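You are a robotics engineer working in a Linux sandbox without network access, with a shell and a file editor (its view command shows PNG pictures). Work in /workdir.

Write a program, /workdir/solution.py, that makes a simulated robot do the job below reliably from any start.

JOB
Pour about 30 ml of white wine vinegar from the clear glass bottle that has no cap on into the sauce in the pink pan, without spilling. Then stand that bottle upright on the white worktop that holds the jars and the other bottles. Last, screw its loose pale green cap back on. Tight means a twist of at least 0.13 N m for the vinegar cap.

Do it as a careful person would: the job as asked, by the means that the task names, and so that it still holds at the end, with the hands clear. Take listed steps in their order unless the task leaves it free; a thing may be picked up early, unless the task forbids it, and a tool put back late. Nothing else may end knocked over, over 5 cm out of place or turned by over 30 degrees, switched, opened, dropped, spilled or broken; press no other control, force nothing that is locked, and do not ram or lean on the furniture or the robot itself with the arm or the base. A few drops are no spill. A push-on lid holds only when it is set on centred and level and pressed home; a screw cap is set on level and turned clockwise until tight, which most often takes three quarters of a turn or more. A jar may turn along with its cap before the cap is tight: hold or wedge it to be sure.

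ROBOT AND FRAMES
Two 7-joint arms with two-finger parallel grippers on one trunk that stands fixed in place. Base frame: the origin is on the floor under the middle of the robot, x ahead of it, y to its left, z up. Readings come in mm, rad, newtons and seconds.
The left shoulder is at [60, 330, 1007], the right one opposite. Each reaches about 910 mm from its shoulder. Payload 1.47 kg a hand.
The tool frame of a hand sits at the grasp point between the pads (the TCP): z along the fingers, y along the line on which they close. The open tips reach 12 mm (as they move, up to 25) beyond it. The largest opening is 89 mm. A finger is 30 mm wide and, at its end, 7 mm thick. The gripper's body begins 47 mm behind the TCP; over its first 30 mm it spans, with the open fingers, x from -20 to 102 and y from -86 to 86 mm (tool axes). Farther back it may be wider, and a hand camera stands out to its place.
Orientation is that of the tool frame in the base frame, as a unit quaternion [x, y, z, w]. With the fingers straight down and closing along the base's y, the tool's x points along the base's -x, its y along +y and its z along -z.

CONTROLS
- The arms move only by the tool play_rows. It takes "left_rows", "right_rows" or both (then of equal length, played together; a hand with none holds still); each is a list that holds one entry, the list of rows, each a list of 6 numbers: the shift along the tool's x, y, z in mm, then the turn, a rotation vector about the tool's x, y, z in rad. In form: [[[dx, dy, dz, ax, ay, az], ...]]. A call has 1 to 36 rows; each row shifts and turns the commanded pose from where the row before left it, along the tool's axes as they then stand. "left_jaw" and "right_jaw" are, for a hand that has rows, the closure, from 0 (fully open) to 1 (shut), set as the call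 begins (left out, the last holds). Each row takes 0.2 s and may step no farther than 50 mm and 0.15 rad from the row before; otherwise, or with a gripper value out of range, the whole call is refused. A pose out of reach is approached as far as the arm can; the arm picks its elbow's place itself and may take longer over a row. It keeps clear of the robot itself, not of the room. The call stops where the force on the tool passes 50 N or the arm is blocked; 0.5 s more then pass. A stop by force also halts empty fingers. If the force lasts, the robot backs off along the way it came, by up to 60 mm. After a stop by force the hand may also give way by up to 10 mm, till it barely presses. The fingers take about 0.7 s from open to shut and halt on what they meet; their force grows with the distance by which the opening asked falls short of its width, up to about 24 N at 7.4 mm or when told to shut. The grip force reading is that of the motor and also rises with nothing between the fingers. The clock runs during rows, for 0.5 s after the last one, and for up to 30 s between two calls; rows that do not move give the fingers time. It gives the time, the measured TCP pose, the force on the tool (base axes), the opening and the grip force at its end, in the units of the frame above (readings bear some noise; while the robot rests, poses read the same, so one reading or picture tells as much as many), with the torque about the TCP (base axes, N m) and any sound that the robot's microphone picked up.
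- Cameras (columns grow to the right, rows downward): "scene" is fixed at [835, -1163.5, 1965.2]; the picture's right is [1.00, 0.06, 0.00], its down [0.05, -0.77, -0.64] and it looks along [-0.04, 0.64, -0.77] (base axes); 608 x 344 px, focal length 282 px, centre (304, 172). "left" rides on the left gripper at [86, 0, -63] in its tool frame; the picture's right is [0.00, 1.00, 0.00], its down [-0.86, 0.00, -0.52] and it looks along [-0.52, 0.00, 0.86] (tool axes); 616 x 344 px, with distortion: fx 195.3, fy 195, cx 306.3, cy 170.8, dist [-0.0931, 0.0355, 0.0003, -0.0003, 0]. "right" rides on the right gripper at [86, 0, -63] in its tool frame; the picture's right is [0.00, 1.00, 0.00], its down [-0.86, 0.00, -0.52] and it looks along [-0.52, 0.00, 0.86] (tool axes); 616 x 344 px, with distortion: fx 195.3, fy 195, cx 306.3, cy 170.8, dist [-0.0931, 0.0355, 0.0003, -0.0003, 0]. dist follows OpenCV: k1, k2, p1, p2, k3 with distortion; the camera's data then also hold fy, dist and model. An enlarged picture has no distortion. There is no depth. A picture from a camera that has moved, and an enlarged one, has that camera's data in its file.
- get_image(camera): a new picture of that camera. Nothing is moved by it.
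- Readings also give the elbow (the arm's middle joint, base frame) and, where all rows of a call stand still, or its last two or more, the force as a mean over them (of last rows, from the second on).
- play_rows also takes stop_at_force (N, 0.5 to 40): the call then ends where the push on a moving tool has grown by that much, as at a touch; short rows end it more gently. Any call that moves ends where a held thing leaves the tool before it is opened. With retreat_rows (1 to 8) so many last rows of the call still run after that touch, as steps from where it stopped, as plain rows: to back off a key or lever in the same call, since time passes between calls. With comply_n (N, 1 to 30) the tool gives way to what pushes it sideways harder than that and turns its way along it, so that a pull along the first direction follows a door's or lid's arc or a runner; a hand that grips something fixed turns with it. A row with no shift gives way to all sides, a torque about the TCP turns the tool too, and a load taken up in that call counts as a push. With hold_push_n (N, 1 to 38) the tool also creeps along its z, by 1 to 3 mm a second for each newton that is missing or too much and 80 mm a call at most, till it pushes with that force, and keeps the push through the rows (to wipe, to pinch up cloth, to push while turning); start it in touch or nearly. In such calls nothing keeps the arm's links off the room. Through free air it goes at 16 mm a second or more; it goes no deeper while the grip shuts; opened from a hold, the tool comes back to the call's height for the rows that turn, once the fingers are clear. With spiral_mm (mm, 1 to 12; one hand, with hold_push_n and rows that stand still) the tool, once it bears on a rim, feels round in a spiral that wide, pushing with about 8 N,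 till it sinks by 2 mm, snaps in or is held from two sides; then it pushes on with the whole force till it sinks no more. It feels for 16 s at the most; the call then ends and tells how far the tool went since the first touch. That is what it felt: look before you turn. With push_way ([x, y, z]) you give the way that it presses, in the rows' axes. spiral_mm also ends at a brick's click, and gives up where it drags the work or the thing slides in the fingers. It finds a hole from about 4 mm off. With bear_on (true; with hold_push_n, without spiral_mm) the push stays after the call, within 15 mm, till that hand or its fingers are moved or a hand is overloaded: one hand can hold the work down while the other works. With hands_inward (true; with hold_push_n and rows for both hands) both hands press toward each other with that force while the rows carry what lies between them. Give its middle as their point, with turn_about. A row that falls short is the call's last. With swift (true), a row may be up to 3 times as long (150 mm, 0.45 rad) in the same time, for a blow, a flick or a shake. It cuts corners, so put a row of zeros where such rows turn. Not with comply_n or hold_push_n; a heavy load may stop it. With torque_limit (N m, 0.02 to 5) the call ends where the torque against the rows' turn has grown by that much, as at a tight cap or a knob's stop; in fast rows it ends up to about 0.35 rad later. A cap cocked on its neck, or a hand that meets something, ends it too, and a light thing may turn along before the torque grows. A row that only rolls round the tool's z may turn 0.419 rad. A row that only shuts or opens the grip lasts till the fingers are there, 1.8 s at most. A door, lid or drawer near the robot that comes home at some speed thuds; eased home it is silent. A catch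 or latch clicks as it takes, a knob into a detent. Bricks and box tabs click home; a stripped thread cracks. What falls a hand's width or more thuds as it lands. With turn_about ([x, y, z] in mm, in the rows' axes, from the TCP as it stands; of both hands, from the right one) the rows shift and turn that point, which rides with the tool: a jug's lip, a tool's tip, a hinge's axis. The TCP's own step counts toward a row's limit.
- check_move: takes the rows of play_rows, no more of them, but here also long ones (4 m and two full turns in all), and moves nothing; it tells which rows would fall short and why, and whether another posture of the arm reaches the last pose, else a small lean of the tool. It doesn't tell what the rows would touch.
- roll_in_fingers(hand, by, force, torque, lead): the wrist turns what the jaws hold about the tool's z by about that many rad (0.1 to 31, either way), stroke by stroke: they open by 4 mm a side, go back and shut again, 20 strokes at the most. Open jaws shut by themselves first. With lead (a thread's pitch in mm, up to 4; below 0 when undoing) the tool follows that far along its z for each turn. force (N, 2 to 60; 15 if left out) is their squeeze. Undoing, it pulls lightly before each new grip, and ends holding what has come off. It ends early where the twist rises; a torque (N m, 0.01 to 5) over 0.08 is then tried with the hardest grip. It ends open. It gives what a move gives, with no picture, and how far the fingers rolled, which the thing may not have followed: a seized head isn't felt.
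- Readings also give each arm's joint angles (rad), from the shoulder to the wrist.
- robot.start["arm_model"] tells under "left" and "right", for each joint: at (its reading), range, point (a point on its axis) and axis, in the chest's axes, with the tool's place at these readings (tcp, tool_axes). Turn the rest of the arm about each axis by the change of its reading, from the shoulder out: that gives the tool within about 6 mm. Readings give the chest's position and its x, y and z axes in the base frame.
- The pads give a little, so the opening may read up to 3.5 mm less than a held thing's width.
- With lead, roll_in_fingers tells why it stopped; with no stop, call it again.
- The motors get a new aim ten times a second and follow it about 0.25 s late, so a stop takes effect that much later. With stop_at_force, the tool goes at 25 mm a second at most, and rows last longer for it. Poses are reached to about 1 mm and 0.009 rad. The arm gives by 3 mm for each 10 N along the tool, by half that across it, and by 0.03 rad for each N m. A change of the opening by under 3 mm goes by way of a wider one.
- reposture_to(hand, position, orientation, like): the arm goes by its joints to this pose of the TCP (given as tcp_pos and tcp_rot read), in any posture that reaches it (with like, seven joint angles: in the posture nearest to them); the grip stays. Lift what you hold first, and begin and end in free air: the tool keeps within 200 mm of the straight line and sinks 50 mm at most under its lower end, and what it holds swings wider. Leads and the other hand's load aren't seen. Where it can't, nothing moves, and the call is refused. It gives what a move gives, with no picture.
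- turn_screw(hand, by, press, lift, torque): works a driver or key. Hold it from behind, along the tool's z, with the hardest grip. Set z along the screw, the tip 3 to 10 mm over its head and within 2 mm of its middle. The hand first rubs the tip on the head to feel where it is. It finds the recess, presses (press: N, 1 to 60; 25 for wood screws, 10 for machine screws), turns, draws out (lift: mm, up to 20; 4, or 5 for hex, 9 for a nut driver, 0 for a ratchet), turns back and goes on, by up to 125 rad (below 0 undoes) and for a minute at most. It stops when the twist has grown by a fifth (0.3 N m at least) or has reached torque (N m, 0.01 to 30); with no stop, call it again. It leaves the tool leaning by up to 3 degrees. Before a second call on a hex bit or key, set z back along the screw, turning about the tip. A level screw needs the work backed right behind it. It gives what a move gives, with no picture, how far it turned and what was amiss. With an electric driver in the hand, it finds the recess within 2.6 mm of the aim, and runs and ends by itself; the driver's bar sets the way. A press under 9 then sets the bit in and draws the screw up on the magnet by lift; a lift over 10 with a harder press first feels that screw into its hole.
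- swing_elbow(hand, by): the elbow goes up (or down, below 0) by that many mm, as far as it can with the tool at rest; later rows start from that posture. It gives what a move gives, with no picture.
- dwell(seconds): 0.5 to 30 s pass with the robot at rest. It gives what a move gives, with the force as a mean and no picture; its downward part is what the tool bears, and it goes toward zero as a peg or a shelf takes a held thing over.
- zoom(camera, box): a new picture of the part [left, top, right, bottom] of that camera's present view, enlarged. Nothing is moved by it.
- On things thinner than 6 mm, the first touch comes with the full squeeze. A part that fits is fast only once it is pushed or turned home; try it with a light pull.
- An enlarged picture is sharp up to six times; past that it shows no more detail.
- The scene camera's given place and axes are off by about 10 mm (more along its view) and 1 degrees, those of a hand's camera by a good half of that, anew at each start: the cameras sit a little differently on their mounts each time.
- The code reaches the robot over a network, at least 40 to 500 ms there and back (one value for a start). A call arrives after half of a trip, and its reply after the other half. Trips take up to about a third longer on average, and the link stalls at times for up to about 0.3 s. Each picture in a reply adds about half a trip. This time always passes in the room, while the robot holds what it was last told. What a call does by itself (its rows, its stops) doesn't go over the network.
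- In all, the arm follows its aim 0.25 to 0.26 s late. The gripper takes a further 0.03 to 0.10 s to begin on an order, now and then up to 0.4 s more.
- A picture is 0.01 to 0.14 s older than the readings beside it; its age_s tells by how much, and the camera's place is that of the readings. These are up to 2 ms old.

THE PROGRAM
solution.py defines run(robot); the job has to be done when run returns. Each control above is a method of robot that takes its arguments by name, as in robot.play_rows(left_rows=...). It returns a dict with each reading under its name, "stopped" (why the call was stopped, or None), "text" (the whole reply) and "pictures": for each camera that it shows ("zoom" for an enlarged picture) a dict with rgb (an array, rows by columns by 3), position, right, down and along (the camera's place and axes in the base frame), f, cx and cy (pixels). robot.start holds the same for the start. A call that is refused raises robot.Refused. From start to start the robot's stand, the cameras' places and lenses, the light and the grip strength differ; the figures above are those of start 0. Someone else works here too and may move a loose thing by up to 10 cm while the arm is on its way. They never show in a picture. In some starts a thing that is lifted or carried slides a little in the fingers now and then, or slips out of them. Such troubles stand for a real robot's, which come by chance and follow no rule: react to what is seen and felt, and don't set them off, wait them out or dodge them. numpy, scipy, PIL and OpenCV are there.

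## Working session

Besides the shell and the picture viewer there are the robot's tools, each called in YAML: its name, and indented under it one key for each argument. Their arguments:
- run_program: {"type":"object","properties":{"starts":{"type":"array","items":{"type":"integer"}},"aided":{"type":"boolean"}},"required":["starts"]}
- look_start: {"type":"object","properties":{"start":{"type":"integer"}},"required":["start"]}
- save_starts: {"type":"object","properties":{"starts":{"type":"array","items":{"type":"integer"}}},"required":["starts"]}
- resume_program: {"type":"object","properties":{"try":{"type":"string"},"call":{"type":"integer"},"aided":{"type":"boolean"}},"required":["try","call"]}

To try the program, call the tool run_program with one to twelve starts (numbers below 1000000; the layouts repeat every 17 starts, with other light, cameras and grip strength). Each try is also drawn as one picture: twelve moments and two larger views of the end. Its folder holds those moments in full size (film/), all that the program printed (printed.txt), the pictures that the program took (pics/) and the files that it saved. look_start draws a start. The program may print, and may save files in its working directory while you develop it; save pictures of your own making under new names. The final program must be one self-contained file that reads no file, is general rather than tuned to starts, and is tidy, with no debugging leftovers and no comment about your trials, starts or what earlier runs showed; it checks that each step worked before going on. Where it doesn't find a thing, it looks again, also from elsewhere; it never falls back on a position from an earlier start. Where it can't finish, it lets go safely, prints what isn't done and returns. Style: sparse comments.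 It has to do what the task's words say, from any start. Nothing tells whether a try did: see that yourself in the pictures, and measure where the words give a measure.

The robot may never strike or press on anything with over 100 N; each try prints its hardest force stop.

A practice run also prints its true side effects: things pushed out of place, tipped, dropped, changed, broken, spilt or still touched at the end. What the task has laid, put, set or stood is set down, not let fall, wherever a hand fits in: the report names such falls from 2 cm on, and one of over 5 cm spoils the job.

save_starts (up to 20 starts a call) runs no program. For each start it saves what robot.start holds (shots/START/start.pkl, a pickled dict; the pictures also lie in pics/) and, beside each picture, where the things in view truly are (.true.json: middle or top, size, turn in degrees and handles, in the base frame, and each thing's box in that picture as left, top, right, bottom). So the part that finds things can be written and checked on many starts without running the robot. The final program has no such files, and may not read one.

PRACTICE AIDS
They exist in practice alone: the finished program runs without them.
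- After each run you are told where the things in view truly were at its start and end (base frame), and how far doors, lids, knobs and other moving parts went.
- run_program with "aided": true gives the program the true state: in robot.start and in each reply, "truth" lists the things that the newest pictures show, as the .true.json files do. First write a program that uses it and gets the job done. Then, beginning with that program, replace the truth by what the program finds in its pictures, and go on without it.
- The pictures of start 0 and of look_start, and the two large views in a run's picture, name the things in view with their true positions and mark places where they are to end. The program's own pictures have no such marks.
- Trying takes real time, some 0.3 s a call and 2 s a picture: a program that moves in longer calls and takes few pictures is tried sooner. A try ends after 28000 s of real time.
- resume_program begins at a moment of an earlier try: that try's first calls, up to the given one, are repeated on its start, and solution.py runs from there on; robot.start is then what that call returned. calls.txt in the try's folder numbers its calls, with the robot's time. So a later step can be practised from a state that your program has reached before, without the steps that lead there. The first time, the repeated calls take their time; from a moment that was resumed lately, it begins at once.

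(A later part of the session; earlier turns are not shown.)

```bash
cd /workdir; sed -n 1,420p dev/main.py
```

```text
"""Pour 30 ml of vinegar into the pan, stand the bottle on the worktop and screw its cap on.

The left hand handles the bottle, the right hand the cap. Lengths are in mm, in the base frame.
"""
from itertools import cycle

import cv2
import numpy as np
from scipy.ndimage import distance_transform_edt, map_coordinates
from scipy.spatial.transform import Rotation

UP = np.array([0.0, 0.0, 1.0])
UPRIGHT = np.eye(3)
WORKSPACE = np.array([[250, -750, 840], [900, 750, 1060]])

DOSE_ML = 30.0
GRAMS_PER_ML = 1.01
ML_PER_DEGREE = 10.5        # what the bottle gives for each degree of tilt once it runs
LIKELY_ONSET = 89.9         # the tilt at which it begins to run when filled to its shoulder
WEIGHING_NOISE_G = 3.0      # of the wrist's mean force over 30 s
CAP_TORQUE = 0.25

BOTTLE_HEIGHT, BOTTLE_RADIUS, GRIP_HEIGHT = 166.0, 26.5, 68.0
CAP_SEAT = 156.0            # the loose cap's lower edge over the bottle's foot
CAP_DEPTH = 27.5            # the held cap's lower edge beyond the TCP
BODY_GAP, BODY_OR_NECK_GAP, CAP_GAP = (47, 56), (15, 60), (31, 39)
PAN_RADIUS = 138.0
ATTEMPTS = 14

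# Postures of the left arm for a level hand: elbow inward, wrist above the hand.
TAKING_POSTURE = [2.3, 0.52, -1.1, 2.3, -0.85, 1.55, 2.4]
PLACING_POSTURE = [1.84, 0.55, -1.13, 1.91, -1.67, 0.74, 2.39]


class Setback(Exception):
    """A step did not work; another attempt may."""


class Failure(Exception):
    """The job cannot be finished."""


# ---------------------------------------------------------------- geometry

def unit(vectors):
    return vectors / (np.linalg.norm(vectors, axis=-1, keepdims=True) + 1e-12)


def turn(vector):
    return Rotation.from_rotvec(vector).as_matrix()


def level_axes(yaw, pitch=0.0, roll=0.0):
    """Tool axes with the fingers level along `yaw` (degrees) and the camera on top."""
    ahead = np.array([[0, 0, 1], [0, -1, 0], [1, 0, 0]])
    return Rotation.from_euler("ZYX", [yaw, pitch, roll], degrees=True).as_matrix() @ ahead


def down_axes(yaw, tilt=0.0):
    """Tool axes with the fingers down and the camera looking along `yaw`, raised by `tilt`."""
    return level_axes(yaw, 90 - tilt, 180)


def eased(count):
    part = np.arange(1, count + 1) / count
    return part * part * (3 - 2 * part)


# ---------------------------------------------------------------- pictures

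def white_of(rgb):
    """The colour of the brightest plain surface in view."""
    img = cv2.GaussianBlur(rgb[:len(rgb) * 4 // 5].astype(np.float32), (0, 0), 1.5)
    level = img.mean(2)
    plain = cv2.morphologyEx(level, cv2.MORPH_GRADIENT, np.ones((7, 7))) < 0.1 * level
    plain &= img.max(2) < 252
    return np.median(img[plain & (level > 0.9 * np.sort(level[plain])[-1500:][0])], axis=0)


class Tint:
    """Ranges of warmth log(R/B), greenness log(G/sqrt(RB)) and brightness (white is 1).

    `edge` weighs R, G and B into a signal that falls by `least_fall` or more at the border of such a patch."""

    def __init__(self, warm, green, level, edge=(0, 1, 0), least_fall=0.03):
        self.ranges, self.edge, self.least_fall = (warm, green, level), np.array(edge, np.float32), least_fall


class View:
    """A white-balanced picture. `mount` is the camera's shift and turn from its given place, in its own axes."""

    def __init__(self, picture, white, mount):
        self.mount = mount
        self.position, self.focal = np.array(picture["position"]), picture["f"]
        self.axes = np.c_[picture["right"], picture["down"], picture["along"]]
        self.centre = np.array([picture["cx"], picture["cy"]])
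        self.size = np.array(picture["rgb"].shape[1::-1])
        smooth = cv2.GaussianBlur(picture["rgb"].astype(np.float32), (0, 0), 1.2)
        self.img, self.glare = smooth / white, smooth.max(2) > 245
        red, green, blue = np.log(self.img + 0.05).transpose(2, 0, 1)
        self.channels = red - blue, green - (red + blue) / 2, self.img.mean(2)
        self.outlines = {}

    def camera(self, mount):
        return self.position + self.axes @ mount[:3], self.axes @ turn(mount[3:])

    def rays(self, pixels, mount=None):
        origin, axes = self.camera(self.mount if mount is None else mount)
        return origin, unit(np.c_[(pixels - self.centre) / self.focal, np.ones(len(pixels))] @ axes.T)

    def project(self, points):
        origin, axes = self.camera(self.mount)
        local = (points - origin) @ axes
        return local[..., :2] / np.maximum(local[..., 2:], 1e-3) * self.focal + self.centre

    def mask(self, tint):
        within = [(values > low) & (values < high) for values, (low, high) in zip(self.channels, tint.ranges)]
        return cv2.morphologyEx(np.all(within, axis=0).astype(np.uint8), cv2.MORPH_OPEN, np.ones((3, 3)))

    def outline(self, tint):
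        """The border of each patch of the tint, its points moved to where the tint falls off fastest."""
        if tint not in self.outlines:
            signal, steps, borders = self.img @ tint.edge, np.arange(-6, 6.01, 0.25), []
            for contour in cv2.findContours(self.mask(tint), cv2.RETR_EXTERNAL, cv2.CHAIN_APPROX_NONE)[0]:
                if len(contour) < 20:
                    continue
                points = contour[:, 0].astype(float)
                normals = unit(np.roll(points, -5, 0) - np.roll(points, 5, 0)) @ [[0, 1], [-1, 0]]
                lines = points[:, None] + steps[:, None] * normals[:, None]
                values = map_coordinates(signal, [lines[..., 1], lines[..., 0]], order=1, mode="nearest")
                fall = values[:, :-8] - values[:, 8:]
                weight = np.clip(fall - 0.7 * fall.max(1, keepdims=True), 0, None) + 1e-9
                real = ((points > 2) & (points < self.size - 3)).all(1) & (fall.max(1) > tint.least_fall)
                if real.sum() >= 12:
                    borders.append((points + normals * (weight @ steps[4:-4] / weight.sum(1))[:, None])[real])
            self.outlines[tint] = borders
        return self.outlines[tint]


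class Solid:
    """A tinted solid of revolution, given by (radius, height) from the bottom up."""
    CELL, SPAN = 0.25, 70

    def __init__(self, profile, tint):
        radii, heights = np.array(profile, float).T
        self.tint, self.grain = tint, 0.4
        self.middle = UP * (heights[0] + heights[-1]) / 2
        self.radius = np.hypot(radii, heights - self.middle[2]).max()
        r, z = np.meshgrid(np.arange(0, self.SPAN, self.CELL),
                           np.arange(-self.SPAN, self.SPAN, self.CELL) + self.middle[2])
        corners = np.array([(0, heights[0]), *profile, (0, heights[-1])], float)
        field = np.inf
        for start, edge in zip(corners, np.diff(corners, axis=0)):
            part = np.clip(((r - start[0]) * edge[0] + (z - start[1]) * edge[1]) / (edge @ edge), 0, 1)
            field = np.minimum(field, np.hypot(r - start[0] - part * edge[0], z - start[1] - part * edge[1]))
        self.field = np.where(r < np.interp(z, heights, radii, -1, -1), -field, field)

    def miss(self, origin, rays):
        """By how much each ray (in the solid's frame) misses it, and at what length it is nearest."""
        start = origin - self.middle
        lengths = -(start * rays).sum(1)[:, None] + np.linspace(-self.radius, self.radius, 100)
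        x, y, z = np.moveaxis(start[..., None, :] + lengths[..., None] * rays[:, None], -1, 0)
        cells = [(z + self.SPAN) / self.CELL, np.hypot(x, y) / self.CELL]
        gaps = map_coordinates(self.field, cells, order=1, mode="nearest")
        return gaps.min(1), lengths[np.arange(len(rays)), gaps.argmin(1)]


class Rim:
    """The level, round opening of a vessel that is tinted inside."""

    def __init__(self, radius, tint):
        self.radius, self.tint, self.grain, self.middle = radius, tint, 2.0, np.zeros(3)

    def miss(self, origin, rays):
        lengths = origin[..., 2] / np.maximum(-rays[:, 2], 0.05)
        points = (origin + lengths[:, None] * rays)[:, :2]
        along = (unit(points) * rays[:, :2]).sum(1)
        foreshortening = np.abs(rays[:, 2]) / np.hypot(along, rays[:, 2])
        return (np.linalg.norm(points, axis=1) - self.radius) * foreshortening, lengths


class Thing:
    """Solids on one axis; a search looks for the last one.

    `field` is the half height of a close look. Only outlines within `half_width` of the axis, along y, count."""

    def __init__(self, name, solids, field, least_support, half_width=np.inf, confirm=lambda view, foot: True):
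        self.name, self.solids, self.field, self.half_width = name, solids, field, half_width
        self.least_support, self.confirm = least_support, confirm
        self.middle = np.mean([solid.middle for solid in solids], axis=0)


def holds_sauce(view, rim):
    bottom = rim + np.mgrid[-70:71:10, -70:71:10, -60:-59].reshape(3, -1).T
    columns, rows = view.project(bottom).clip(0, view.size - 1).astype(int).T
    return view.mask(SAUCE)[rows, columns].mean() > 0.1


GREENNESS, WARMTH = (-0.5, 1, -0.5), (1, 0, -1)
SLEEVE = Solid([(18.8, 119), (16.9, 124), (16.7, 148.5)],
               Tint((-0.08, 0.14), (0.052, 0.2), (0.15, 9), GREENNESS, 0.004))
SPOUT = Solid([(13.8, 152.5), (13.8, 155), (9.7, 158.5), (9.7, 162), (10.2, 165), (9.5, 166)],
              Tint((0.14, 0.45), (0.012, 0.12), (0.15, 9), WARMTH, 0.009))
BOTTLE = Thing("open vinegar bottle", [SLEEVE, SPOUT], 50, 0.32)
CAP = Thing("pale green cap", [Solid([(17.8, 0), (17.8, 15), (16.8, 16)],
                                     Tint((-0.03, 0.28), (0.065, 0.3), (0.06, 9), GREENNESS, 0.003))], 42, 0.5)
HELD_CAP = Thing(CAP.name, CAP.solids, 42, 0.28, half_width=14)      # the pads reflect its green
PAN = Thing("pan", [Rim(PAN_RADIUS, Tint((-0.22, 0.02), (0.012, 0.09), (0.12, 0.9)))], 190, 0.3,
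            confirm=holds_sauce)
SAUCE = Tint((0.6, 9), (-0.6, 0.1), (0.02, 0.4))
WORKTOP = Tint((-0.07, 0.07), (-0.035, 0.035), (0.5, 9))


class Fit:
    """Where a thing's foot has to be for its solids to touch the rays through their outlines."""

    def __init__(self, thing, foot, axes, mount, outlines):
        self.thing, self.foot, self.axes = thing, np.array(foot, float), axes
        self.mount, self.outlines, self.support = mount.copy(), outlines, 0.0

    @classmethod
    def in_view(cls, thing, view, foot, axes, slack=10, height_known=False):
        outlines = []
        for solid in thing.solids:
            pixels = np.vstack([np.zeros((0, 2)), *view.outline(solid.tint)])
            origin, rays = view.rays(pixels)
            sight = foot + axes @ solid.middle - origin
            aside = (rays @ sight)[:, None] * rays - sight
            pixels = pixels[(np.linalg.norm(aside, axis=1) < 1.15 * solid.radius + 10)
                            & (np.abs(aside @ axes[:, 1]) < thing.half_width)]
            if len(pixels) >= 12:
                outlines.append((view, solid, pixels))
        return cls(thing, foot, axes, view.mount, outlines).solve(slack, height_known=height_known)

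    @classmethod
    def joint(cls, fits):
        """One place, and the camera's mount, from the points that the single fits agree with."""
        last = fits[-1]
        outlines = [outline for fit in fits for outline in fit.outlines]
        return cls(last.thing, last.foot, last.axes, last.mount, outlines).solve(50, calibrate=True)

    def solve(self, slack, calibrate=False, height_known=False):
        """Reweighted Gauss-Newton; the tolerance for stray points shrinks from `slack` grains to one."""
        spread = np.r_[200, 200, 1 if height_known else 200, np.repeat([10, 0.012], 3) * calibrate] + 1e-9
        state = np.r_[0, 0, 0, self.mount * calibrate]
        for grains in np.geomspace(slack, 0.5, 20).clip(1):
            normal, push = np.diag(spread ** -2.0), -state / spread ** 2
            for view, solid, pixels in self.outlines:
                gap, slope = self.linearise(view, solid, pixels[::1 + len(pixels) // 120])
                scale = grains * solid.grain
                weight = 0.1 / solid.grain ** 2 / (1 + (gap / scale / 1.5) ** 2) ** 2
                normal += slope.T * weight @ slope
                push -= slope.T @ (weight * gap)
            step = np.linalg.solve(normal, push)
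            state += step
            self.foot += step[:3]
            self.mount += step[3:]
        self.keep_agreeing()
        return self

    def local_rays(self, view, pixels):
        origin, rays = view.rays(pixels, self.mount)
        return (origin - self.foot) @ self.axes, rays @ self.axes

    def linearise(self, view, solid, pixels):
        origin, rays = self.local_rays(view, pixels)
        gap, length = solid.miss(origin, rays)
        across = unit(np.cross(rays, self.axes.T @ view.axes[:, 0]))
        outward = unit(sum(way * (solid.miss(origin + 0.2 * way, rays)[0] - gap)[:, None]
                           for way in (across, np.cross(rays, across))))
        to_camera = self.axes.T @ view.axes
        return gap, np.c_[-outward @ self.axes.T, outward @ to_camera,
                          np.cross(rays * length[:, None], outward) @ to_camera]

    def keep_agreeing(self):
        """Drops the stray points; the support is the share of the outline that the worst view bears out."""
        kept, lengths = [], {view: 0.0 for view, _, _ in self.outlines}
        for view, solid, pixels in self.outlines:
            gap, length = solid.miss(*self.local_rays(view, pixels))
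            pixel = length / view.focal / (1 + (((pixels - view.centre) / view.focal) ** 2).sum(1)) ** 0.75
            near = np.abs(gap) < 1.5 * solid.grain + pixel
            lengths[view] += pixel[near].sum()
            if near.any():
                kept.append((view, solid, pixels[near]))
        self.outlines = kept
        self.support = min(lengths.values(), default=0) / sum(5 * solid.radius for solid in self.thing.solids)


def guesses(thing, view):
    """A place for each patch of the thing's tint, from its direction and its apparent size."""
    solid, places = thing.solids[-1], []
    for border in sorted(view.outline(solid.tint), key=len, reverse=True):
        origin, rays = view.rays(border[::1 + len(border) // 80])
        apart = np.linalg.norm(rays[:, None] - rays, axis=2)
        first, second = np.unravel_index(apart.argmax(), apart.shape)
        place = origin + unit(rays[first] + rays[second]) * 1.9 * solid.radius / apart.max() - solid.middle
        if (np.abs(place - place.clip(*WORKSPACE)) < 60).all():
            places.append(place)
    return places[:8]


def bare_spot(view, centre, least_room, cost):
    """The roomiest place, less its cost, on the bare worktop around `centre`."""
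    points = centre + np.mgrid[-200:201:4, -200:201:4, 0:1][..., 0].transpose(1, 2, 0)
    pixels = view.project(points).transpose(2, 0, 1)[::-1]
    white = cv2.morphologyEx(view.mask(WORKTOP) | view.glare, cv2.MORPH_CLOSE, np.ones((3, 3)))
    white[len(white) // 2:] = 0       # the fingers and what they hold
    darkest, brightest = (extreme(view.channels[2], np.ones((5, 5))) for extreme in (cv2.erode, cv2.dilate))
    white, darkest, brightest = (map_coordinates(layer, pixels, order=0) for layer in (white, darkest, brightest))
    if not white.any():
        return None

    # Where a lamp shines on the floor, only the step in brightness at its edge tells the worktop from it.
    usual = np.percentile(darkest[white > 0], 70)
    free = (white > 0) & (darkest > 0.76 * usual) & (darkest > 0.88 * np.minimum(brightest, usual))
    room = 4 * distance_transform_edt(np.pad(free, 1))[1:-1, 1:-1]
    score = np.where(room >= least_room, room - cost(points), -np.inf)
    return points.reshape(-1, 3)[score.argmax()] if np.isfinite(score.max()) else None


# ---------------------------------------------------------------- a hand and its camera

class Hand:
    def __init__(self, robot, readings, name):
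        self.robot, self.readings, self.name = robot, readings, name
        self.shoulder = np.add(readings["chest position"], readings["arm_model"][name]["point"][0])
        self.lens = robot.start["pictures"][name]
        self.white, self.mount = white_of(self.lens["rgb"]), np.zeros(6)
        self.seat = self.to_tool(self.lens["position"])
        self.sight = self.axes.T @ np.c_[self.lens["right"], self.lens["down"], self.lens["along"]]

    @property
    def position(self):
        return np.array(self.readings[self.name + "_tcp_pos"], float)

    @property
    def axes(self):
        return Rotation.from_quat(self.readings[self.name + "_tcp_rot"]).as_matrix()

    @property
    def gap(self):
        return self.readings[self.name + "_finger_gap"]

    def holds(self, widths):
        return widths[0] < self.gap < widths[1] and self.readings[self.name + "_finger_force"] > 8

    def to_tool(self, point):
        return self.axes.T @ (point - self.position)

    def to_base(self, point):
        return self.position + self.axes @ point

    def bearing(self, point):
        return np.degrees(np.arctan2(point[1] - self.shoulder[1], point[0] - self.shoulder[0]))

    def reach(self, points):
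        return np.linalg.norm((points - self.shoulder)[..., :2], axis=-1)

    def reachable(self, position, axes):
        """The position, drawn toward the shoulder as far as the arm's length requires."""
        wrist = position - 247 * axes[:, 2] - self.shoulder
        farthest = np.sqrt(max(632 ** 2 - wrist[2] ** 2, 0)) + 76
        return position - max(np.linalg.norm(wrist[:2]) - farthest, 0) * unit(wrist * [1, 1, 0])

    def call(self, control, **arguments):
        reply = getattr(self.robot, control)(**arguments)
        self.readings.update(reply)
        return reply

    def play(self, poses, **options):
        rows, (position, axes) = [], (self.position, self.axes)
        for next_position, next_axes in poses:
            rows.append([*map(float, axes.T @ (next_position - position)),
                         *map(float, Rotation.from_matrix(axes.T @ next_axes).as_rotvec())])
            position, axes = next_position, next_axes
        return self.call("play_rows", **{self.name + "_rows": [rows]}, **options)

    def follow(self, poses, tolerance=15):
        stopped = self.play(poses)["stopped"]
        short = np.linalg.norm(self.position - poses[-1][0])
        if short > tolerance or (stopped and short > 4):
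            raise Setback(f"the {self.name} hand fell {short:.0f} mm short ({stopped or 'out of reach'})")

    def move(self, position, axes=None, step=40.0, tolerance=15, exact=False):
        """A straight, eased move of at most `step` mm a row."""
        start, start_axes = self.position, self.axes
        axes = start_axes if axes is None else axes
        rotation = Rotation.from_matrix(axes @ start_axes.T).as_rotvec()
        count = 1.5 * max(np.linalg.norm(position - start) / step, np.linalg.norm(rotation) / 0.14)
        self.follow([(start + part * (position - start), turn(part * rotation) @ start_axes)
                     for part in eased(min(int(count) + 1, 36))], tolerance)
        if exact and np.linalg.norm(self.position - position) > 1.2:
            self.move(position, axes)

    def go_and_look(self, position, axes):
        self.move(self.reachable(np.array(position, float), axes), axes, tolerance=80)

    def reposture(self, position, axes, like):
        reply = self.call("reposture_to", hand=self.name, position=position.tolist(), like=like,
                          orientation=Rotation.from_matrix(axes).as_quat().tolist())
        if np.linalg.norm(self.position - position) > 15:
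            raise Setback(f"the {self.name} arm did not reach its posture ({reply['stopped']})")

    def touch_down(self, distance):
        """Sinks straight down; tells whether it met something."""
        count = min(int(distance / 1.5) + 1, 36)
        poses = [(self.position - UP * distance * (i + 1) / count, self.axes) for i in range(count)]
        return bool(self.play(poses, stop_at_force=4)["stopped"])

    def set_jaw(self, closure):
        self.play([(self.position, self.axes)], **{self.name + "_jaw": closure})

    def weigh(self):
        return -self.call("dwell", seconds=30)[self.name + "_mean force"][2] / 0.00981

    def view(self, point=None, field=None):
        """The whole picture without distortion, or the part within `field` of a point."""
        size = np.array(self.lens["rgb"].shape[1::-1], float)
        centre, half = size / 2, size / 2
        if point is not None:
```

```bash
cd /workdir; sed -n 420,888p dev/main.py
```

```text
        if point is not None:
            local = self.sight.T @ (self.to_tool(point) - self.seat) - self.mount[:3]
            depth = max(local[2], 20)
            slope, (k1, k2) = local[:2] / depth, self.lens["dist"][:2]
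            square = min(slope @ slope, 3)
            half = half * np.clip(field * self.lens["f"] / depth / half[1], 1 / 6, 1)
            centre = slope * (1 + k1 * square + k2 * square ** 2) * self.lens["f"] + [self.lens["cx"], self.lens["cy"]]
            centre = centre.clip(half, size - half)
        reply = self.robot.zoom(camera=self.name, box=[*map(float, centre - half), *map(float, centre + half)])
        return View(reply["pictures"]["zoom"], self.white, self.mount)

    def inspect(self, thing, foot, axes=UPRIGHT, height_known=False):
        """A close look at where the thing is expected."""
        view = self.view(foot + axes @ thing.middle, thing.field)
        places = sorted([foot, *guesses(thing, view)], key=lambda place: np.linalg.norm(place - foot))[:4]
        places = [np.r_[place[:2], foot[2] if height_known else place[2]] for place in places
                  if np.linalg.norm(place - foot) < 2 * thing.field]
        fits = [Fit.in_view(thing, view, place, axes, slack, height_known) for place in places for slack in (3, 10)]
        fit = max(fits, key=lambda f: f.support)
        return fit if fit.support > thing.least_support and thing.confirm(view, fit.foot) else None

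    def scan(self, thing):
        """Looks for the thing anywhere in the picture, which asks for a better match than a close look does."""
        view = self.view()
        rough = [Fit.in_view(thing, view, place, UPRIGHT) for place in guesses(thing, view)]
        for candidate in sorted(rough, key=lambda f: -f.support)[:3]:
            fit = candidate.support > thing.least_support / 2 and self.inspect(thing, candidate.foot)
            if fit and fit.support > 1.6 * thing.least_support and (fit.foot == fit.foot.clip(*WORKSPACE)).all():
                return fit
        return None

    def track(self, thing, foot):
        fit = self.inspect(thing, foot) or self.scan(thing)
        if not fit:
            raise Setback(f"the {thing.name} is no longer in view")
        return fit

    def find(self, thing, lookouts):
        for pose in lookouts:
            self.go_and_look(*pose)
            fit = self.scan(thing)
            if fit:
                return fit
        raise Failure(f"the {thing.name} was not found")

    def survey(self, thing, foot, poses):
        """Sees the thing from several sides, which also tells how the camera sits on its mount.

        The first and last pose face the same way, so their views agree unless it was moved in between.
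        One of the other views may be left out, in case something hides the thing there."""
        fits = []
        for offset, axes in poses:
            self.go_and_look(foot + offset, axes)
            fits.append(self.inspect(thing, fits[0].foot) if fits else self.track(thing, foot))
        if not fits[-1] or np.linalg.norm((fits[0].foot - fits[-1].foot)[:2]) > 5:
            raise Setback(f"the {thing.name} has been moved")
        for left_out in (None, *range(1, len(fits) - 1)):
            chosen = [fit for index, fit in enumerate(fits) if index != left_out]
            joint = all(chosen) and Fit.joint(chosen)
            if joint and joint.support > 0.6 * min(fit.support for fit in chosen):
                self.mount[:] = joint.mount
                return joint.foot
        raise Setback(f"the views of the {thing.name} disagree")


# ---------------------------------------------------------------- the job

class Dose:
    """Estimates what has been poured from the tilts reached and the weights felt after them."""

    def __init__(self):
        self.onsets = np.arange(80, 102, 0.02)
        self.prior = np.exp(-0.5 * ((self.onsets - LIKELY_ONSET) / 0.25) ** 2) + 0.002
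        self.tilts, self.weights = [], []

    def add(self, tilt, weight):
        self.tilts.append(max([tilt, *self.tilts]))
        self.weights.append(weight)

    @property
    def onset(self):
        belief = self.prior
        if self.weights:
            full = self.weights + GRAMS_PER_ML * ML_PER_DEGREE * (self.tilts - self.onsets[:, None]).clip(0)
            misfit = full.var(axis=1) * len(self.weights) / WEIGHING_NOISE_G ** 2
            belief = belief * np.exp(-0.5 * (misfit - misfit.min()))
        return self.onsets[np.searchsorted(belief.cumsum(), belief.sum() / 2)]

    @property
    def poured(self):
        return ML_PER_DEGREE * max(max(self.tilts, default=0) - self.onset, 0)


class Job:
    STOVE_LOOKOUTS = [((400, 200, 1230), down_axes(10, 10)), ((480, 220, 1220), down_axes(20, 15)),
                      ((400, 50, 1240), down_axes(0, 5)), ((430, 380, 1240), down_axes(20, 10))]
    PAN_LOOKOUTS = [((490, -60, 1190), turn([0.45, 0, 0]) @ down_axes(0)),
                    ((570, -80, 1180), turn([0.7, 0, 0]) @ down_axes(0))]
    WORKTOP_LOOKOUTS = [((500, -90, 1170), down_axes(-5, 10)), ((520, -330, 1170), down_axes(-20, 10)),
                        ((480, -20, 1190), down_axes(-60)), ((560, -200, 1150), down_axes(-130))]
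    RIGHT_REST = np.array([430.0, -250, 1180]), down_axes(0)
    PLACING_YAW = 5

    def __init__(self, robot):
        readings = dict(robot.start)
        self.setbacks = Setback, robot.Refused
        self.left, self.right = Hand(robot, readings, "left"), Hand(robot, readings, "right")
        self.dose = Dose()
        self.pan = None                                 # the middle of its rim
        self.worktop = None                             # where the cap first lay
        self.bottle, self.on_worktop = None, False      # where its foot last stood
        self.foot_in_hand, self.cap_in_hand = np.array([-GRIP_HEIGHT, 0, 0]), CAP_DEPTH * UP
        self.poured = self.standing = self.cap_on_neck = self.capped = False
        self.stove_yaws, self.cap_yaws = cycle((35, 50, 65)), cycle((-28, -53, -78))    # another for each attempt

    def run(self):
        for _ in range(ATTEMPTS):
            try:
                self.work()
                break
            except self.setbacks as setback:
                print("Setback:", setback)
            except Failure as failure:
                print("Giving up:", failure)
                break
        for let_go in (self.raise_right_hand, self.release_bottle, self.put_cap_down):
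            try:
                let_go()
            except (Failure, *self.setbacks) as trouble:
                print("While letting go:", trouble)
        steps = {"pouring the vinegar": self.poured, "standing the bottle on the worktop": self.standing,
                 "screwing the cap on": self.capped}
        missing = [step for step, done in steps.items() if not done]
        print("Not done: " + ", ".join(missing) if missing else "Done.")

    def work(self):
        """Does what is left of the job, from whatever state a setback has left."""
        self.raise_right_hand()
        if not self.poured:
            self.lift_bottle()
            self.pour()
        if not (self.right.holds(CAP_GAP) or self.cap_on_neck):
            self.lift_bottle()
            self.left.move(*self.pouring_pose(0), step=30)
            self.take_cap()
        if not (self.standing and self.left.holds(BODY_GAP)):
            self.lift_bottle()
            self.stand_bottle()
        self.screw_cap()

    # -- taking the bottle and letting it go

    def survey_stove(self):
        """Finds the pan and the bottle from above, then brings the left hand level in front of the bottle."""
        left = self.left
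        foot = left.find(BOTTLE, self.STOVE_LOOKOUTS).foot
        pan = left.scan(PAN) or left.find(PAN, self.STOVE_LOOKOUTS[::-1])
        yaw = left.bearing(foot) + next(self.stove_yaws)
        poses = [down_axes(yaw + aside, tilt) for aside, tilt in ((170, 0), (85, 0), (0, 0), (85, 30), (170, 0))]
        left.go_and_look(foot + 235 * UP, down_axes(yaw + 85))
        self.bottle = left.survey(BOTTLE, foot, [(150 * UP - 85 * axes[:, 2], axes) for axes in poses])
        pan.mount = left.mount.copy()
        self.pan = pan.solve(10).foot
        axes = level_axes(self.taking_yaw())
        grip = self.bottle + GRIP_HEIGHT * UP
        left.move(grip - 120 * axes[:, 2] + 190 * UP)
        left.reposture(grip - 110 * axes[:, 2] + 130 * UP, axes, TAKING_POSTURE)

    def taking_yaw(self):
        """From the robot's side, but turned toward the pan if a fingertip would meet its wall."""
        if self.on_worktop:
            return self.PLACING_YAW

        def clearance(yaw):
            tips = self.bottle + [[0, -55, 25], [0, 55, 25]] @ level_axes(yaw).T
            return min(*np.linalg.norm((tips - self.pan)[:, :2], axis=1), PAN_RADIUS + 30)

        return max(self.left.bearing(self.bottle) + np.arange(68, 30, -6), key=clearance)

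    def grip_bottle(self):
        """Goes in by stages, with a look after each."""
        left = self.left
        if left.axes[2, 2] < -0.7:
            self.survey_stove()
        yaw = self.taking_yaw()
        behind = self.bottle + 170 * UP - 150 * level_axes(yaw)[:, 2]
        fit = left.inspect(BOTTLE, self.bottle) or left.scan(BOTTLE)
        self.bottle = (fit or left.find(BOTTLE, [(behind, level_axes(yaw + aside)) for aside in (0, -25, 25)])).foot
        self.back_off()
        axes = level_axes(self.taking_yaw())
        for distance in (95, 50, 0):
            left.move(self.bottle + GRIP_HEIGHT * UP - distance * axes[:, 2], axes, step=25, exact=not distance)
            before, self.bottle = self.bottle, left.track(BOTTLE, self.bottle).foot
            if np.linalg.norm(self.bottle - before) > 13:
                raise Setback("the bottle has been moved")
        left.set_jaw(1)
        if not left.holds(BODY_GAP):
            raise Setback("the fingers missed the bottle")
        self.foot_in_hand = left.to_tool(self.bottle) * [1, 0, 1]

    def back_off(self):
        left = self.left
        distance = min(95 - left.to_tool(self.bottle)[2], 120)
        if distance > 5:
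            left.move(left.position - distance * left.axes[:, 2], step=25)

    def bottle_sits_well(self):
        """Sees where the bottle is in the hand by now; a little sliding is allowed for."""
        left = self.left
        fit = left.holds(BODY_GAP) and left.inspect(BOTTLE, left.to_base(self.foot_in_hand), left.axes[:, [1, 2, 0]])
        if not fit:
            return False
        self.foot_in_hand = left.to_tool(fit.foot) * [1, 0, 1]
        return abs(self.foot_in_hand[0] + GRIP_HEIGHT) < 14 and abs(self.foot_in_hand[2]) < 15

    def check_bottle(self):
        if not self.bottle_sits_well():
            raise Setback("the bottle has slipped")

    def lift_bottle(self):
        """Ends with the bottle well held, upright and high enough to pass over the pan and the jars."""
        left = self.left
        self.turn_upright()
        if not self.bottle_sits_well():
            self.release_bottle()
            self.grip_bottle()
        rise = self.bottle[2] + 125 - left.to_base(self.foot_in_hand)[2]
        if rise > 15:
            self.standing = False
            left.move(left.position + rise * UP, step=25)
            self.check_bottle()

    def release_bottle(self):
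        """Sets the bottle down where it last stood, however it hangs in the fingers, and backs off."""
        left = self.left
        if left.axes[2, 2] < -0.7:
            return
        self.turn_upright()
        if left.holds(BODY_OR_NECK_GAP) and not self.standing:
            if np.linalg.norm((self.bottle - left.position)[:2]) > 25:
                height = self.bottle[2] + 125 + (90 if left.holds(BODY_GAP) else BOTTLE_HEIGHT)
                left.move(np.r_[left.position[:2], height], step=20)
                left.move(np.r_[self.bottle[:2], height], level_axes(self.taking_yaw()), step=20)
            if not left.touch_down(left.position[2] - self.bottle[2] - GRIP_HEIGHT + 15):
                raise Setback("nothing took the bottle's weight")
        if left.gap < 80:
            left.set_jaw(0)
        self.back_off()

    # -- pouring

    def pouring_pose(self, tilt):
        """The mouth is over the pan, short of its middle by the stream's throw, and the foot well above the rim."""
        yaw = self.left.bearing(self.pan) + 42
        axes = level_axes(yaw, 0, tilt)
        slant = np.radians(min(tilt, 90))
        height = 58 + BOTTLE_HEIGHT * np.cos(slant) + BOTTLE_RADIUS * np.sin(slant)
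        mouth = self.pan + height * UP + 30 * level_axes(yaw, 0, -90)[:, 0]
        return mouth - axes @ (self.foot_in_hand + [BOTTLE_HEIGHT, 0, 0]), axes

    @property
    def tilt(self):
        return np.degrees(np.arccos(self.left.axes[2, 0].clip(-1, 1)))

    def tilt_to(self, goal, degrees_a_row):
        start = self.tilt
        count = min(int(1.5 * abs(goal - start) / degrees_a_row) + 2, 36)
        self.left.follow([self.pouring_pose(start + part * (goal - start)) for part in eased(count)])

    def creep_to(self, goal):
        """The wrist moves in steps of half a degree; this ends on the one nearest to the goal."""
        if goal - self.tilt > 0.8:
            self.tilt_to(goal - 0.6, 1.2)
        for _ in range(10):
            if self.tilt < goal - 0.25:
                self.tilt_to(self.tilt + 0.2, 1.2)

    def turn_upright(self):
        if self.pan is not None and abs(self.left.axes[2, 1]) > 0.2:
            self.tilt_to(0, 6)

    def check_pan(self):
        """The right camera is not calibrated yet, so only a clear shift of the pan is taken up."""
        right = self.right
        right.go_and_look(*self.PAN_LOOKOUTS[0])
        fit = right.inspect(PAN, self.pan, height_known=True) or right.find(PAN, self.PAN_LOOKOUTS[::-1])
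        if np.linalg.norm((fit.foot - self.pan)[:2]) > 30:
            self.pan[:2] = fit.foot[:2]
            self.left.move(*self.pouring_pose(0), step=30)

    def pour(self):
        left, dose = self.left, self.dose
        left.move(*self.pouring_pose(0), step=30)
        self.check_pan()
        self.check_bottle()
        self.tilt_to(78, 6)
        self.check_bottle()
        while len(dose.weights) < 2:
            dose.add(self.tilt, left.weigh())
        self.check_bottle()
        for amount in [0.6 * DOSE_ML] + [DOSE_ML] * 5:
            self.creep_to(min(dose.onset + amount / ML_PER_DEGREE, max(self.tilt, LIKELY_ONSET) + 3))
            dose.add(self.tilt, left.weigh())
            if not left.holds(BODY_GAP):
                raise Setback("the bottle has slipped")
            self.poured = dose.poured > DOSE_ML - 3
            if self.poured:
                break
        print(f"Poured about {dose.poured:.0f} ml.")
        if not self.poured:
            raise Failure("the bottle gives too little")
        self.turn_upright()

    # -- taking the cap and letting it go

    def take_cap(self):
        right = self.right
        foot = (right.scan(CAP) or right.find(CAP, self.WORKTOP_LOOKOUTS)).foot
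        yaw = right.bearing(foot) + next(self.cap_yaws)
        axes, aslant = down_axes(yaw), down_axes(yaw, 30)
        poses = [(140 * UP, axes), (150 * UP, down_axes(yaw - 170)), (150 * UP, down_axes(yaw - 85)),
                 (20 * UP - 120 * aslant[:, 2], aslant), (110 * UP, axes)]
        foot = right.survey(CAP, foot, poses)
        right.go_and_look(foot + 110 * UP, axes)
        right.set_jaw(0.42)
        if right.touch_down(right.position[2] - foot[2] - 48):
            raise Setback("something beside the cap is in the hand's way")
        before, foot = foot, right.track(CAP, foot).foot
        if np.linalg.norm(foot - before) > 8:
            raise Setback("the cap has been moved")
        right.move(np.r_[foot[:2], before[2] + 33], axes, step=10, exact=True)
        if not right.touch_down(22) or not 16 < right.position[2] - before[2] < 33:
            raise Setback("the fingers did not come down beside the cap")
        height = np.clip(before[2] + 31 - right.position[2], 0, 5)      # clear of the worktop, if that is what they met
        right.move(right.position + height * UP)
        right.set_jaw(1)
        if not right.holds(CAP_GAP):
            raise Setback("the fingers missed the cap")
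        self.cap_in_hand = CAP_DEPTH * UP
        if self.worktop is None:
            self.worktop = before
        right.move(right.reachable(right.position + 190 * UP, axes), step=30)
        self.check_cap()

    def check_cap(self):
        right = self.right
        axes = right.axes * [1, -1, -1]
        fit = right.holds(CAP_GAP) and right.inspect(HELD_CAP, right.to_base(self.cap_in_hand), axes)
        if not fit:
            raise Setback("the cap has slipped")
        self.cap_in_hand = right.to_tool(fit.foot) * [1, 0, 1]

    def raise_right_hand(self):
        """Up above the jars and the bottle; an empty hand also opens and gets out of the way."""
        right = self.right
        loaded = right.holds(CAP_GAP)
        if not loaded and right.gap < 50:
            right.set_jaw(0.42)
        if right.position[2] < 1115:
            right.move(right.reachable(np.r_[right.position[:2], 1125], right.axes), step=20)
        if not loaded:
            if right.gap < 80:
                right.set_jaw(0)
            if right.axes[0, 0] > 0:        # a wrist turned far round has to go back the way it came
                right.go_and_look(right.position, down_axes(-80))
            right.move(*self.RIGHT_REST)

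    def put_cap_down(self):
        right = self.right
        if not right.holds(CAP_GAP):
            return
        spot = self.find_room(24, lambda points: np.where(
            np.linalg.norm(points - self.bottle, axis=-1) < 140, np.inf, (right.reach(points) - 580).clip(0)))
        axes = down_axes(right.bearing(spot) - 28)
        right.move(np.r_[spot[:2], right.position[2]], axes, step=25)
        right.touch_down(right.position[2] - spot[2] - 15)
        right.set_jaw(0.42)
        self.raise_right_hand()

    # -- standing the bottle and closing it

    def capping_axes(self, spot):
        return down_axes(self.right.bearing(spot) - 115)

    def find_room(self, least_room, cost):
        """Looks along the worktop from over it, where its white front cannot be taken for its top."""
        right = self.right
        for aside in (-40, -200, 80, -360):
            centre = self.worktop + [0, aside, 0]
            right.go_and_look(centre + 215 * UP, self.capping_axes(centre))
            spot = bare_spot(right.view(), centre, least_room,
                             lambda points: np.where(right.reach(points) < 598, cost(points), np.inf))
            if spot is not None:
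                return spot
        raise Failure("there is no room on the worktop")

    def stand_bottle(self):
        left, right = self.left, self.right
        spot = self.find_room(36, lambda points: 2 * (right.reach(points) - 585).clip(0)
                              + 2 * (left.reach(points) - 720).clip(0))
        right.move(spot + [-5, -190, 215], self.capping_axes(spot), step=35)
        self.check_cap()
        axes = level_axes(self.PLACING_YAW)
        above = spot - axes @ self.foot_in_hand + 130 * UP
        if np.linalg.norm(above - left.position) > 40:
            left.move(above + [-40, 130, 10], level_axes(15), step=30)
            self.check_bottle()
            left.reposture(above, axes, PLACING_POSTURE)
        self.bottle, self.on_worktop = spot, True
        self.check_bottle()
        left.move(spot - axes @ self.foot_in_hand + 25 * UP, axes, step=20, exact=True)
        self.check_bottle()
        if not left.touch_down(40) or abs(left.to_base(self.foot_in_hand)[2] - spot[2]) > 8:
            raise Setback("the bottle did not come down on the worktop")
        height = left.to_base(self.foot_in_hand)[2]

        # Let go once, so that the bottle settles flat, and take it again to hold it against the twist.
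        left.set_jaw(0.25)
        self.bottle = np.r_[left.track(BOTTLE, left.to_base(self.foot_in_hand)).foot[:2], height]
        self.standing = True
        self.foot_in_hand = np.array([-GRIP_HEIGHT, 0, 0])
        left.move(left.to_base((left.to_tool(self.bottle) - self.foot_in_hand) * [1, 0, 1]), axes, step=10)
        left.set_jaw(1)
        self.check_bottle()

    def seat_cap(self):
        """Sets the cap over the spout and lets it settle there."""
        right = self.right
        axes = self.capping_axes(self.bottle)
        hover = (BOTTLE_HEIGHT + 16 + self.cap_in_hand[2]) * UP
        right.move(self.bottle + hover - 35 * axes[:, 0], axes, step=30)
        fit = right.inspect(BOTTLE, self.bottle, height_known=True)
        if not fit:
            raise Setback("the bottle's neck is not in view")
        self.bottle[:2] = fit.foot[:2]
        right.move(self.bottle + hover, axes, step=15)
        self.check_cap()
        right.move(self.bottle + (BOTTLE_HEIGHT + 5) * UP - axes @ self.cap_in_hand, axes, step=10, exact=True)
        if not right.touch_down(24) or right.to_base(self.cap_in_hand)[2] - self.bottle[2] > CAP_SEAT + 5:
            raise Setback("the cap did not go over the spout")
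        right.set_jaw(0.5)

    def screw_cap(self):
        right = self.right
        if self.cap_on_neck:
            right.move(self.bottle + (BOTTLE_HEIGHT + 50) * UP, self.capping_axes(self.bottle))
        else:
            self.seat_cap()
        self.cap_on_neck = True
        grip, axes = self.bottle + (CAP_SEAT + CAP_DEPTH) * UP, self.capping_axes(self.bottle)
        right.move(grip, axes, step=10, exact=True)
        for _ in range(3):
            stopped = right.call("roll_in_fingers", hand="right", by=12, force=15, torque=CAP_TORQUE, lead=3)["stopped"]
            if stopped:
                break
        right.move(grip + 30 * UP, step=15)
        fit = right.inspect(CAP, self.bottle + (CAP_SEAT - 3) * UP)
        self.capped = bool(fit) and "torque" in (stopped or "") and fit.foot[2] - self.bottle[2] < CAP_SEAT + 1
        if self.capped:
            return
        if fit:
            right.move(fit.foot + CAP_DEPTH * UP, axes, step=10, exact=True)
            right.call("roll_in_fingers", hand="right", by=-15, force=24, lead=-3)
        self.cap_on_neck, self.cap_in_hand = bool(fit) and not right.holds(CAP_GAP), CAP_DEPTH * UP
        raise Setback("the cap did not come tight")


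def run(robot):
    Job(robot).run()
```

```bash
cd /workdir; cat dev/wrap.py dev/hooks.py dev/hooks_body.py dev/scen.py dev/ov.py
```

```text
# ======== dev wrapper
import pickle, io, sys, traceback, time, builtins
FAST=False
np.set_printoptions(precision=1, suppress=True, linewidth=200)
class Spy:
    def __init__(s, robot):
        s.r=robot; s.start=robot.start; s.Refused=robot.Refused; s.n=0; s.k=0; s.last=robot.start; s.truth={}; s.log=open('log.txt','w'); s.ask=None
    def say(s,*a): print(*a,file=s.log,flush=True)
    def __getattr__(s,name):
        def f(**kw):
            s.k+=1
            if name=='dwell' and FAST: kw['seconds']=1
            r=getattr(s.r,name)(**kw)
            if 'left_tcp_pos' in r: s.last=r
            for t in r.get('truth') or []:
                if 'centre' in t: s.truth[t['name']]=t
            where='>'.join(fr.name for fr in traceback.extract_stack()[:-1] if fr.name not in ('run','work','call','play','follow','<module>','<lambda>','wrapped','main') and 'solution' in fr.filename)
            if name=='zoom':
                for t in r.get('truth') or []:
                    if 'centre' in t and t['name'] in ('vinegar bottle','vinegar cap') and t.get('tilt',0)>2: s.say('      TILT',t['name'],t['centre'],t['tilt'])
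                s.n+=1; pic=dict(r['pictures']['zoom']); pic['reading']={k:v for k,v in s.last.items() if k not in('pictures','text','truth','arm_model')}; pic['truth']=r.get('truth'); pic['cam']=kw['camera']; pic['where']=where; pic['ask']=s.ask
                h=getattr(s.job,kw['camera']); pic['white']=h.white; pic['mount']=h.mount.copy()
                pickle.dump(pic,open(f'p{s.n:02d}.pkl','wb')); s.say(s.k,'pic',s.n,where)
            else:
                h=kw.get('hand') or ('right' if 'right_rows' in kw else 'left')
                extra=[l for l in r['text'].split('\n') if not l.startswith(('left_','right_','time_s','chest','left joints','right joints','hardest','stops so'))]
                s.say(s.k,r['time_s'],where,h[0],np.array(r[h+'_tcp_pos']),'tilt %.2f'%np.degrees(np.arccos(np.clip(Rotation.from_quat(r['left_tcp_rot']).as_matrix()[2,0],-1,1))) if 'pour' in where else '',r[h+'_finger_gap'],r[h+'_finger_force'],np.round(r[h+'_joint angles'],1),r.get(h+'_mean force','') if name=='dwell' else '',[e[:110] for e in extra] or '')
                if 'passed' in r['text'] or 'blocked' in r['text'] or 'sound' in r['text']: s.say('!!!!!',r['text'])
            return r
        return f
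def run(robot):
    spy=Spy(robot); job=spy.job=Job(spy)
    global print, WEIGHING_NOISE_G
    def print(*a,**k):
        builtins.print(*a,**k)
        if 'file' not in k: spy.say('#####',*a)
    if FAST: WEIGHING_NOISE_G=100
    ins=Hand.inspect; sur=Hand.survey
    def true(thing):
        t=spy.truth.get({'open vinegar bottle':'vinegar bottle','pale green cap':'vinegar cap','pan':'saute pan'}[thing.name])
        if t: return np.array(t['centre']),t['tilt']
        return None,None
    def err(thing,foot,axes=UPRIGHT):
        c,tl=true(thing)
        if c is None: return ''
        return f"err {foot+axes@({BOTTLE:83*UP,CAP:8*UP,HELD_CAP:8*UP,PAN:np.array([-68,73,-36])}[thing])-c} tilt {tl}"
    def wrapped(self,thing,foot,axes=UPRIGHT,*a,**k):
        spy.ask=('held' if thing is HELD_CAP else thing.name,np.array(foot),np.array(axes),a,k); t0=time.process_time()
        f=ins(self,thing,foot,axes,*a,**k); spy.ask=None
        spy.say('     ',thing.name,'NONE' if not f else f'{f.foot} sup {f.support:.2f} tool {self.to_tool(f.foot)} {err(thing,f.foot,f.axes)} {time.process_time()-t0:.1f}s'); return f
    Hand.inspect=wrapped
    def wrapped(self,thing,*a,**k):
        f=sur(self,thing,*a,**k); spy.say('   SURVEY',f,err(thing,f),self.mount*[1,1,1,1e3,1e3,1e3]); return f
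    Hand.survey=wrapped
    try:
        if 'scenario' in globals(): job=scenario(spy,job)
        job.run()
    except Exception:
        spy.say(traceback.format_exc()); print(traceback.format_exc()[-300:])
    spy.say('dose',job.dose.tilts,np.array(job.dose.weights))
    Hand.inspect=ins; Hand.survey=sur

# ======== dev scenarios
STARTS={0: [835.0, -1163.5, 1965.2], 1: [106.8, -1108.7, 1867.3], 2: [590.7, -1259.3, 1921.5], 3: [278.2, -1197.2, 1842.1], 4: [811.5, -1178.9, 1939.9], 5: [661.2, 1312.0, 1923.3], 6: [188.8, -918.5, 2100.6], 7: [596.5, -1140.1, 2008.9], 8: [728.0, -1267.2, 1911.5], 9: [730.7, -1152.3, 1992.7], 10: [791.9, -1140.3, 1991.2], 11: [358.5, -1217.4, 1921.3], 12: [597.4, -1032.9, 2159.6], 13: [-21.8, -1095.8, 1828.8], 14: [914.5, -1168.7, 1999.0], 15: [553.1, -1259.7, 1916.3], 16: [734.1, -1212.4, 1981.3], 17: [116.1, -1100.9, 1872.2], 18: [466.6, -1077.8, 2063.5], 19: [457.8, -1242.4, 1920.7], 20: [731.3, -1168.7, 1973.0], 21: [571.6, -1204.2, 1929.1], 22: [26.5, -1145.4, 1807.4], 23: [501.9, 1341.1, 1944.2], 24: [274.4, 1038.0, 2299.5], 25: [271.1, -1210.7, 1891.3], 26: [892.2, -1216.4, 1881.2], 27: [738.0, -1083.0, 2062.2], 28: [644.7, -1205.5, 1991.8], 29: [892.2, -1203.9, 1963.9], 30: [649.8, -966.9, 2212.2], 31: [797.4, -1165.9, 2027.2], 32: [835.5, -1152.8, 2034.8], 33: [644.9, -965.2, 2213.4], 34: [30.6, -1091.6, 1815.0], 35: [743.2, -1115.7, 2027.2], 36: [695.5, -1184.7, 2015.7]}
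def home(spy,job):
    st=spy.start
    for h in (job.left,job.right):
        if h.gap<80: h.set_jaw(0)
        h.reposture(np.array(st[h.name+'_tcp_pos']),Rotation.from_quat(st[h.name+'_tcp_rot']).as_matrix(),st[h.name+'_joint angles'])
def fresh(spy,job):
    new=Job(spy); new.left.readings.update(job.left.readings); spy.job=new; return new
def shift_bottle(spy,job,d):
    left=job.left; job.raise_right_hand(); job.grip_bottle(); old=job.bottle.copy()
    left.move(left.position+12*UP); job.bottle=old+[*d,0]
    left.move(job.bottle+80*UP,level_axes(job.taking_yaw()),step=15); left.touch_down(25); left.set_jaw(0); job.back_off()
    left.move(left.position+140*UP); job.bottle=old
def shift_cap(spy,job,d,yaw=None):
    right=job.right; job.take_cap(); p=job.worktop+[*d,0]
    axes=down_axes(right.bearing(p)-28 if yaw is None else yaw)
    right.go_and_look(p+120*UP,axes); right.move(p+45*UP,axes,step=10,exact=True); right.touch_down(30); right.set_jaw(.42); job.raise_right_hand()
def once(cls,name,before=None,after=None,nth=1):
    orig=getattr(cls,name); n=[0]
    def wrapped(self,*a,**k):
        n[0]+=1; me=n[0]==nth
        if me and before: before(self)
        r=orig(self,*a,**k)
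        if me and after: after(self)
        return r
    setattr(cls,name,wrapped)
def scenario(spy,job):
    pos=spy.start['pictures']['scene']['position']
    k=min(STARTS,key=lambda k:np.linalg.norm(np.subtract(STARTS[k],pos)))
    sc=SCEN.get(k,{}); spy.say('SCENARIO',k,sc); builtins.print('SCENARIO',sc)
    if 'cap' in sc: shift_cap(spy,job,*sc['cap'])
    if 'bottle' in sc: shift_bottle(spy,job,sc['bottle'])
    if 'cap' in sc or 'bottle' in sc:
        if sc.get('late'):
            axes=level_axes(job.taking_yaw()); job.left.move(job.bottle+GRIP_HEIGHT*UP-110*axes[:,2]+130*UP,axes)
            job.worktop=None; job.cap_yaws=cycle((-28,-53,-78))
        else:
            if job.left.axes[2,2]>-.7: job.left.move(job.left.position+70*UP)
            home(spy,job); job=fresh(spy,job)
    if 'hook' in sc: globals()[sc['hook']](spy,job)
    spy.say('SCENARIO READY'); return job
def fake_slip(n):
    def hook(spy,job):
        def boom(self):
            orig=Job.bottle_sits_well; k=[0]
            def f(self):
                k[0]+=1
                if k[0]==2: Job.bottle_sits_well=orig
                return False
            Job.bottle_sits_well=f
        once(Job,'check_bottle',before=boom,nth=n)
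    return hook
slip3,slip5,slip7,slip8=map(fake_slip,(3,5,7,8))
def drop_cap(height):
    def hook(spy,job):
        orig=Hand.move; done=[0]
        def move(self,position,*a,**k):
            if not done[0] and self.name=='right' and self.holds(CAP_GAP):
                done[0]=1; orig(self,self.position+height*UP,step=20); self.set_jaw(.3); self.set_jaw(1)
            return orig(self,position,*a,**k)
        Hand.move=move
    return hook
drop25,drop60,drop150=map(drop_cap,(25,60,150))
def bad_seat(spy,job):
    def before(self):
        orig=Job.check_cap
        def f(self):
            orig(self); self.cap_in_hand=self.cap_in_hand+[11,0,0]; Job.check_cap=orig
        Job.check_cap=f
    once(Job,'seat_cap',before=before)
def not_tight(spy,job):
    orig=Hand.call; n=[0]
    def call(self,control,**k):
        r=orig(self,control,**k)
        if control=='roll_in_fingers' and not n[0]: n[0]=1; r=dict(r,stopped='fake')
        return r
    Hand.call=call
def give_up(spy,job):
    def before(self): raise Failure('fake')
    once(Job,'seat_cap',before=before)
SCEN={
 9:dict(cap=((85,0),-28)),
 0:dict(cap=((70,30),),hook='slip3'),
 1:dict(hook='slip5'),
 2:dict(hook='slip7'),
 3:dict(hook='slip8'),
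 4:dict(hook='drop25'),
 5:dict(hook='drop60'),
 6:dict(hook='drop150'),
 7:dict(hook='bad_seat'),
 8:dict(hook='not_tight'),
 10:dict(hook='give_up'),
}
import sys,pickle,cv2,numpy as np
sys.path.insert(0,'/workdir/dev')
import main as M
def load(f):
    p=pickle.load(open(f if f.endswith('pkl') else '/workdir/runs/'+f+'.pkl','rb')); return p,M.View(p,p['white'],p['mount'])
def draw(f,tints):
    p,v=load(f); im=np.ascontiguousarray(np.clip(v.img*220,0,255).astype(np.uint8)[:,:,::-1])
    for t,c in zip(tints,[(0,0,255),(255,0,0),(0,255,255)]):
        for b in v.outline(t):
            for x,y in b: cv2.circle(im,(int(round(x)),int(round(y))),0,c,-1)
    cv2.putText(im,f[-22:],(4,14),0,.45,(0,255,255),1)
    return im
def save(ims,cols=3,s=.85):
    while len(ims)%cols: ims.append(np.zeros_like(ims[0]))
    cv2.imwrite('/workdir/pics/m.png',cv2.resize(np.vstack([np.hstack(ims[i:i+cols]) for i in range(0,len(ims),cols)]),None,fx=s,fy=s,interpolation=cv2.INTER_AREA))
if __name__=='__main__':
    T={'b':[M.SLEEVE.tint,M.SPOUT.tint],'c':[M.CAP.solids[0].tint],'p':[M.PAN.solids[0].tint],'w':[M.WORKTOP]}
    save([draw(a[2:],T[a[0]]) for a in sys.argv[1:]])
```

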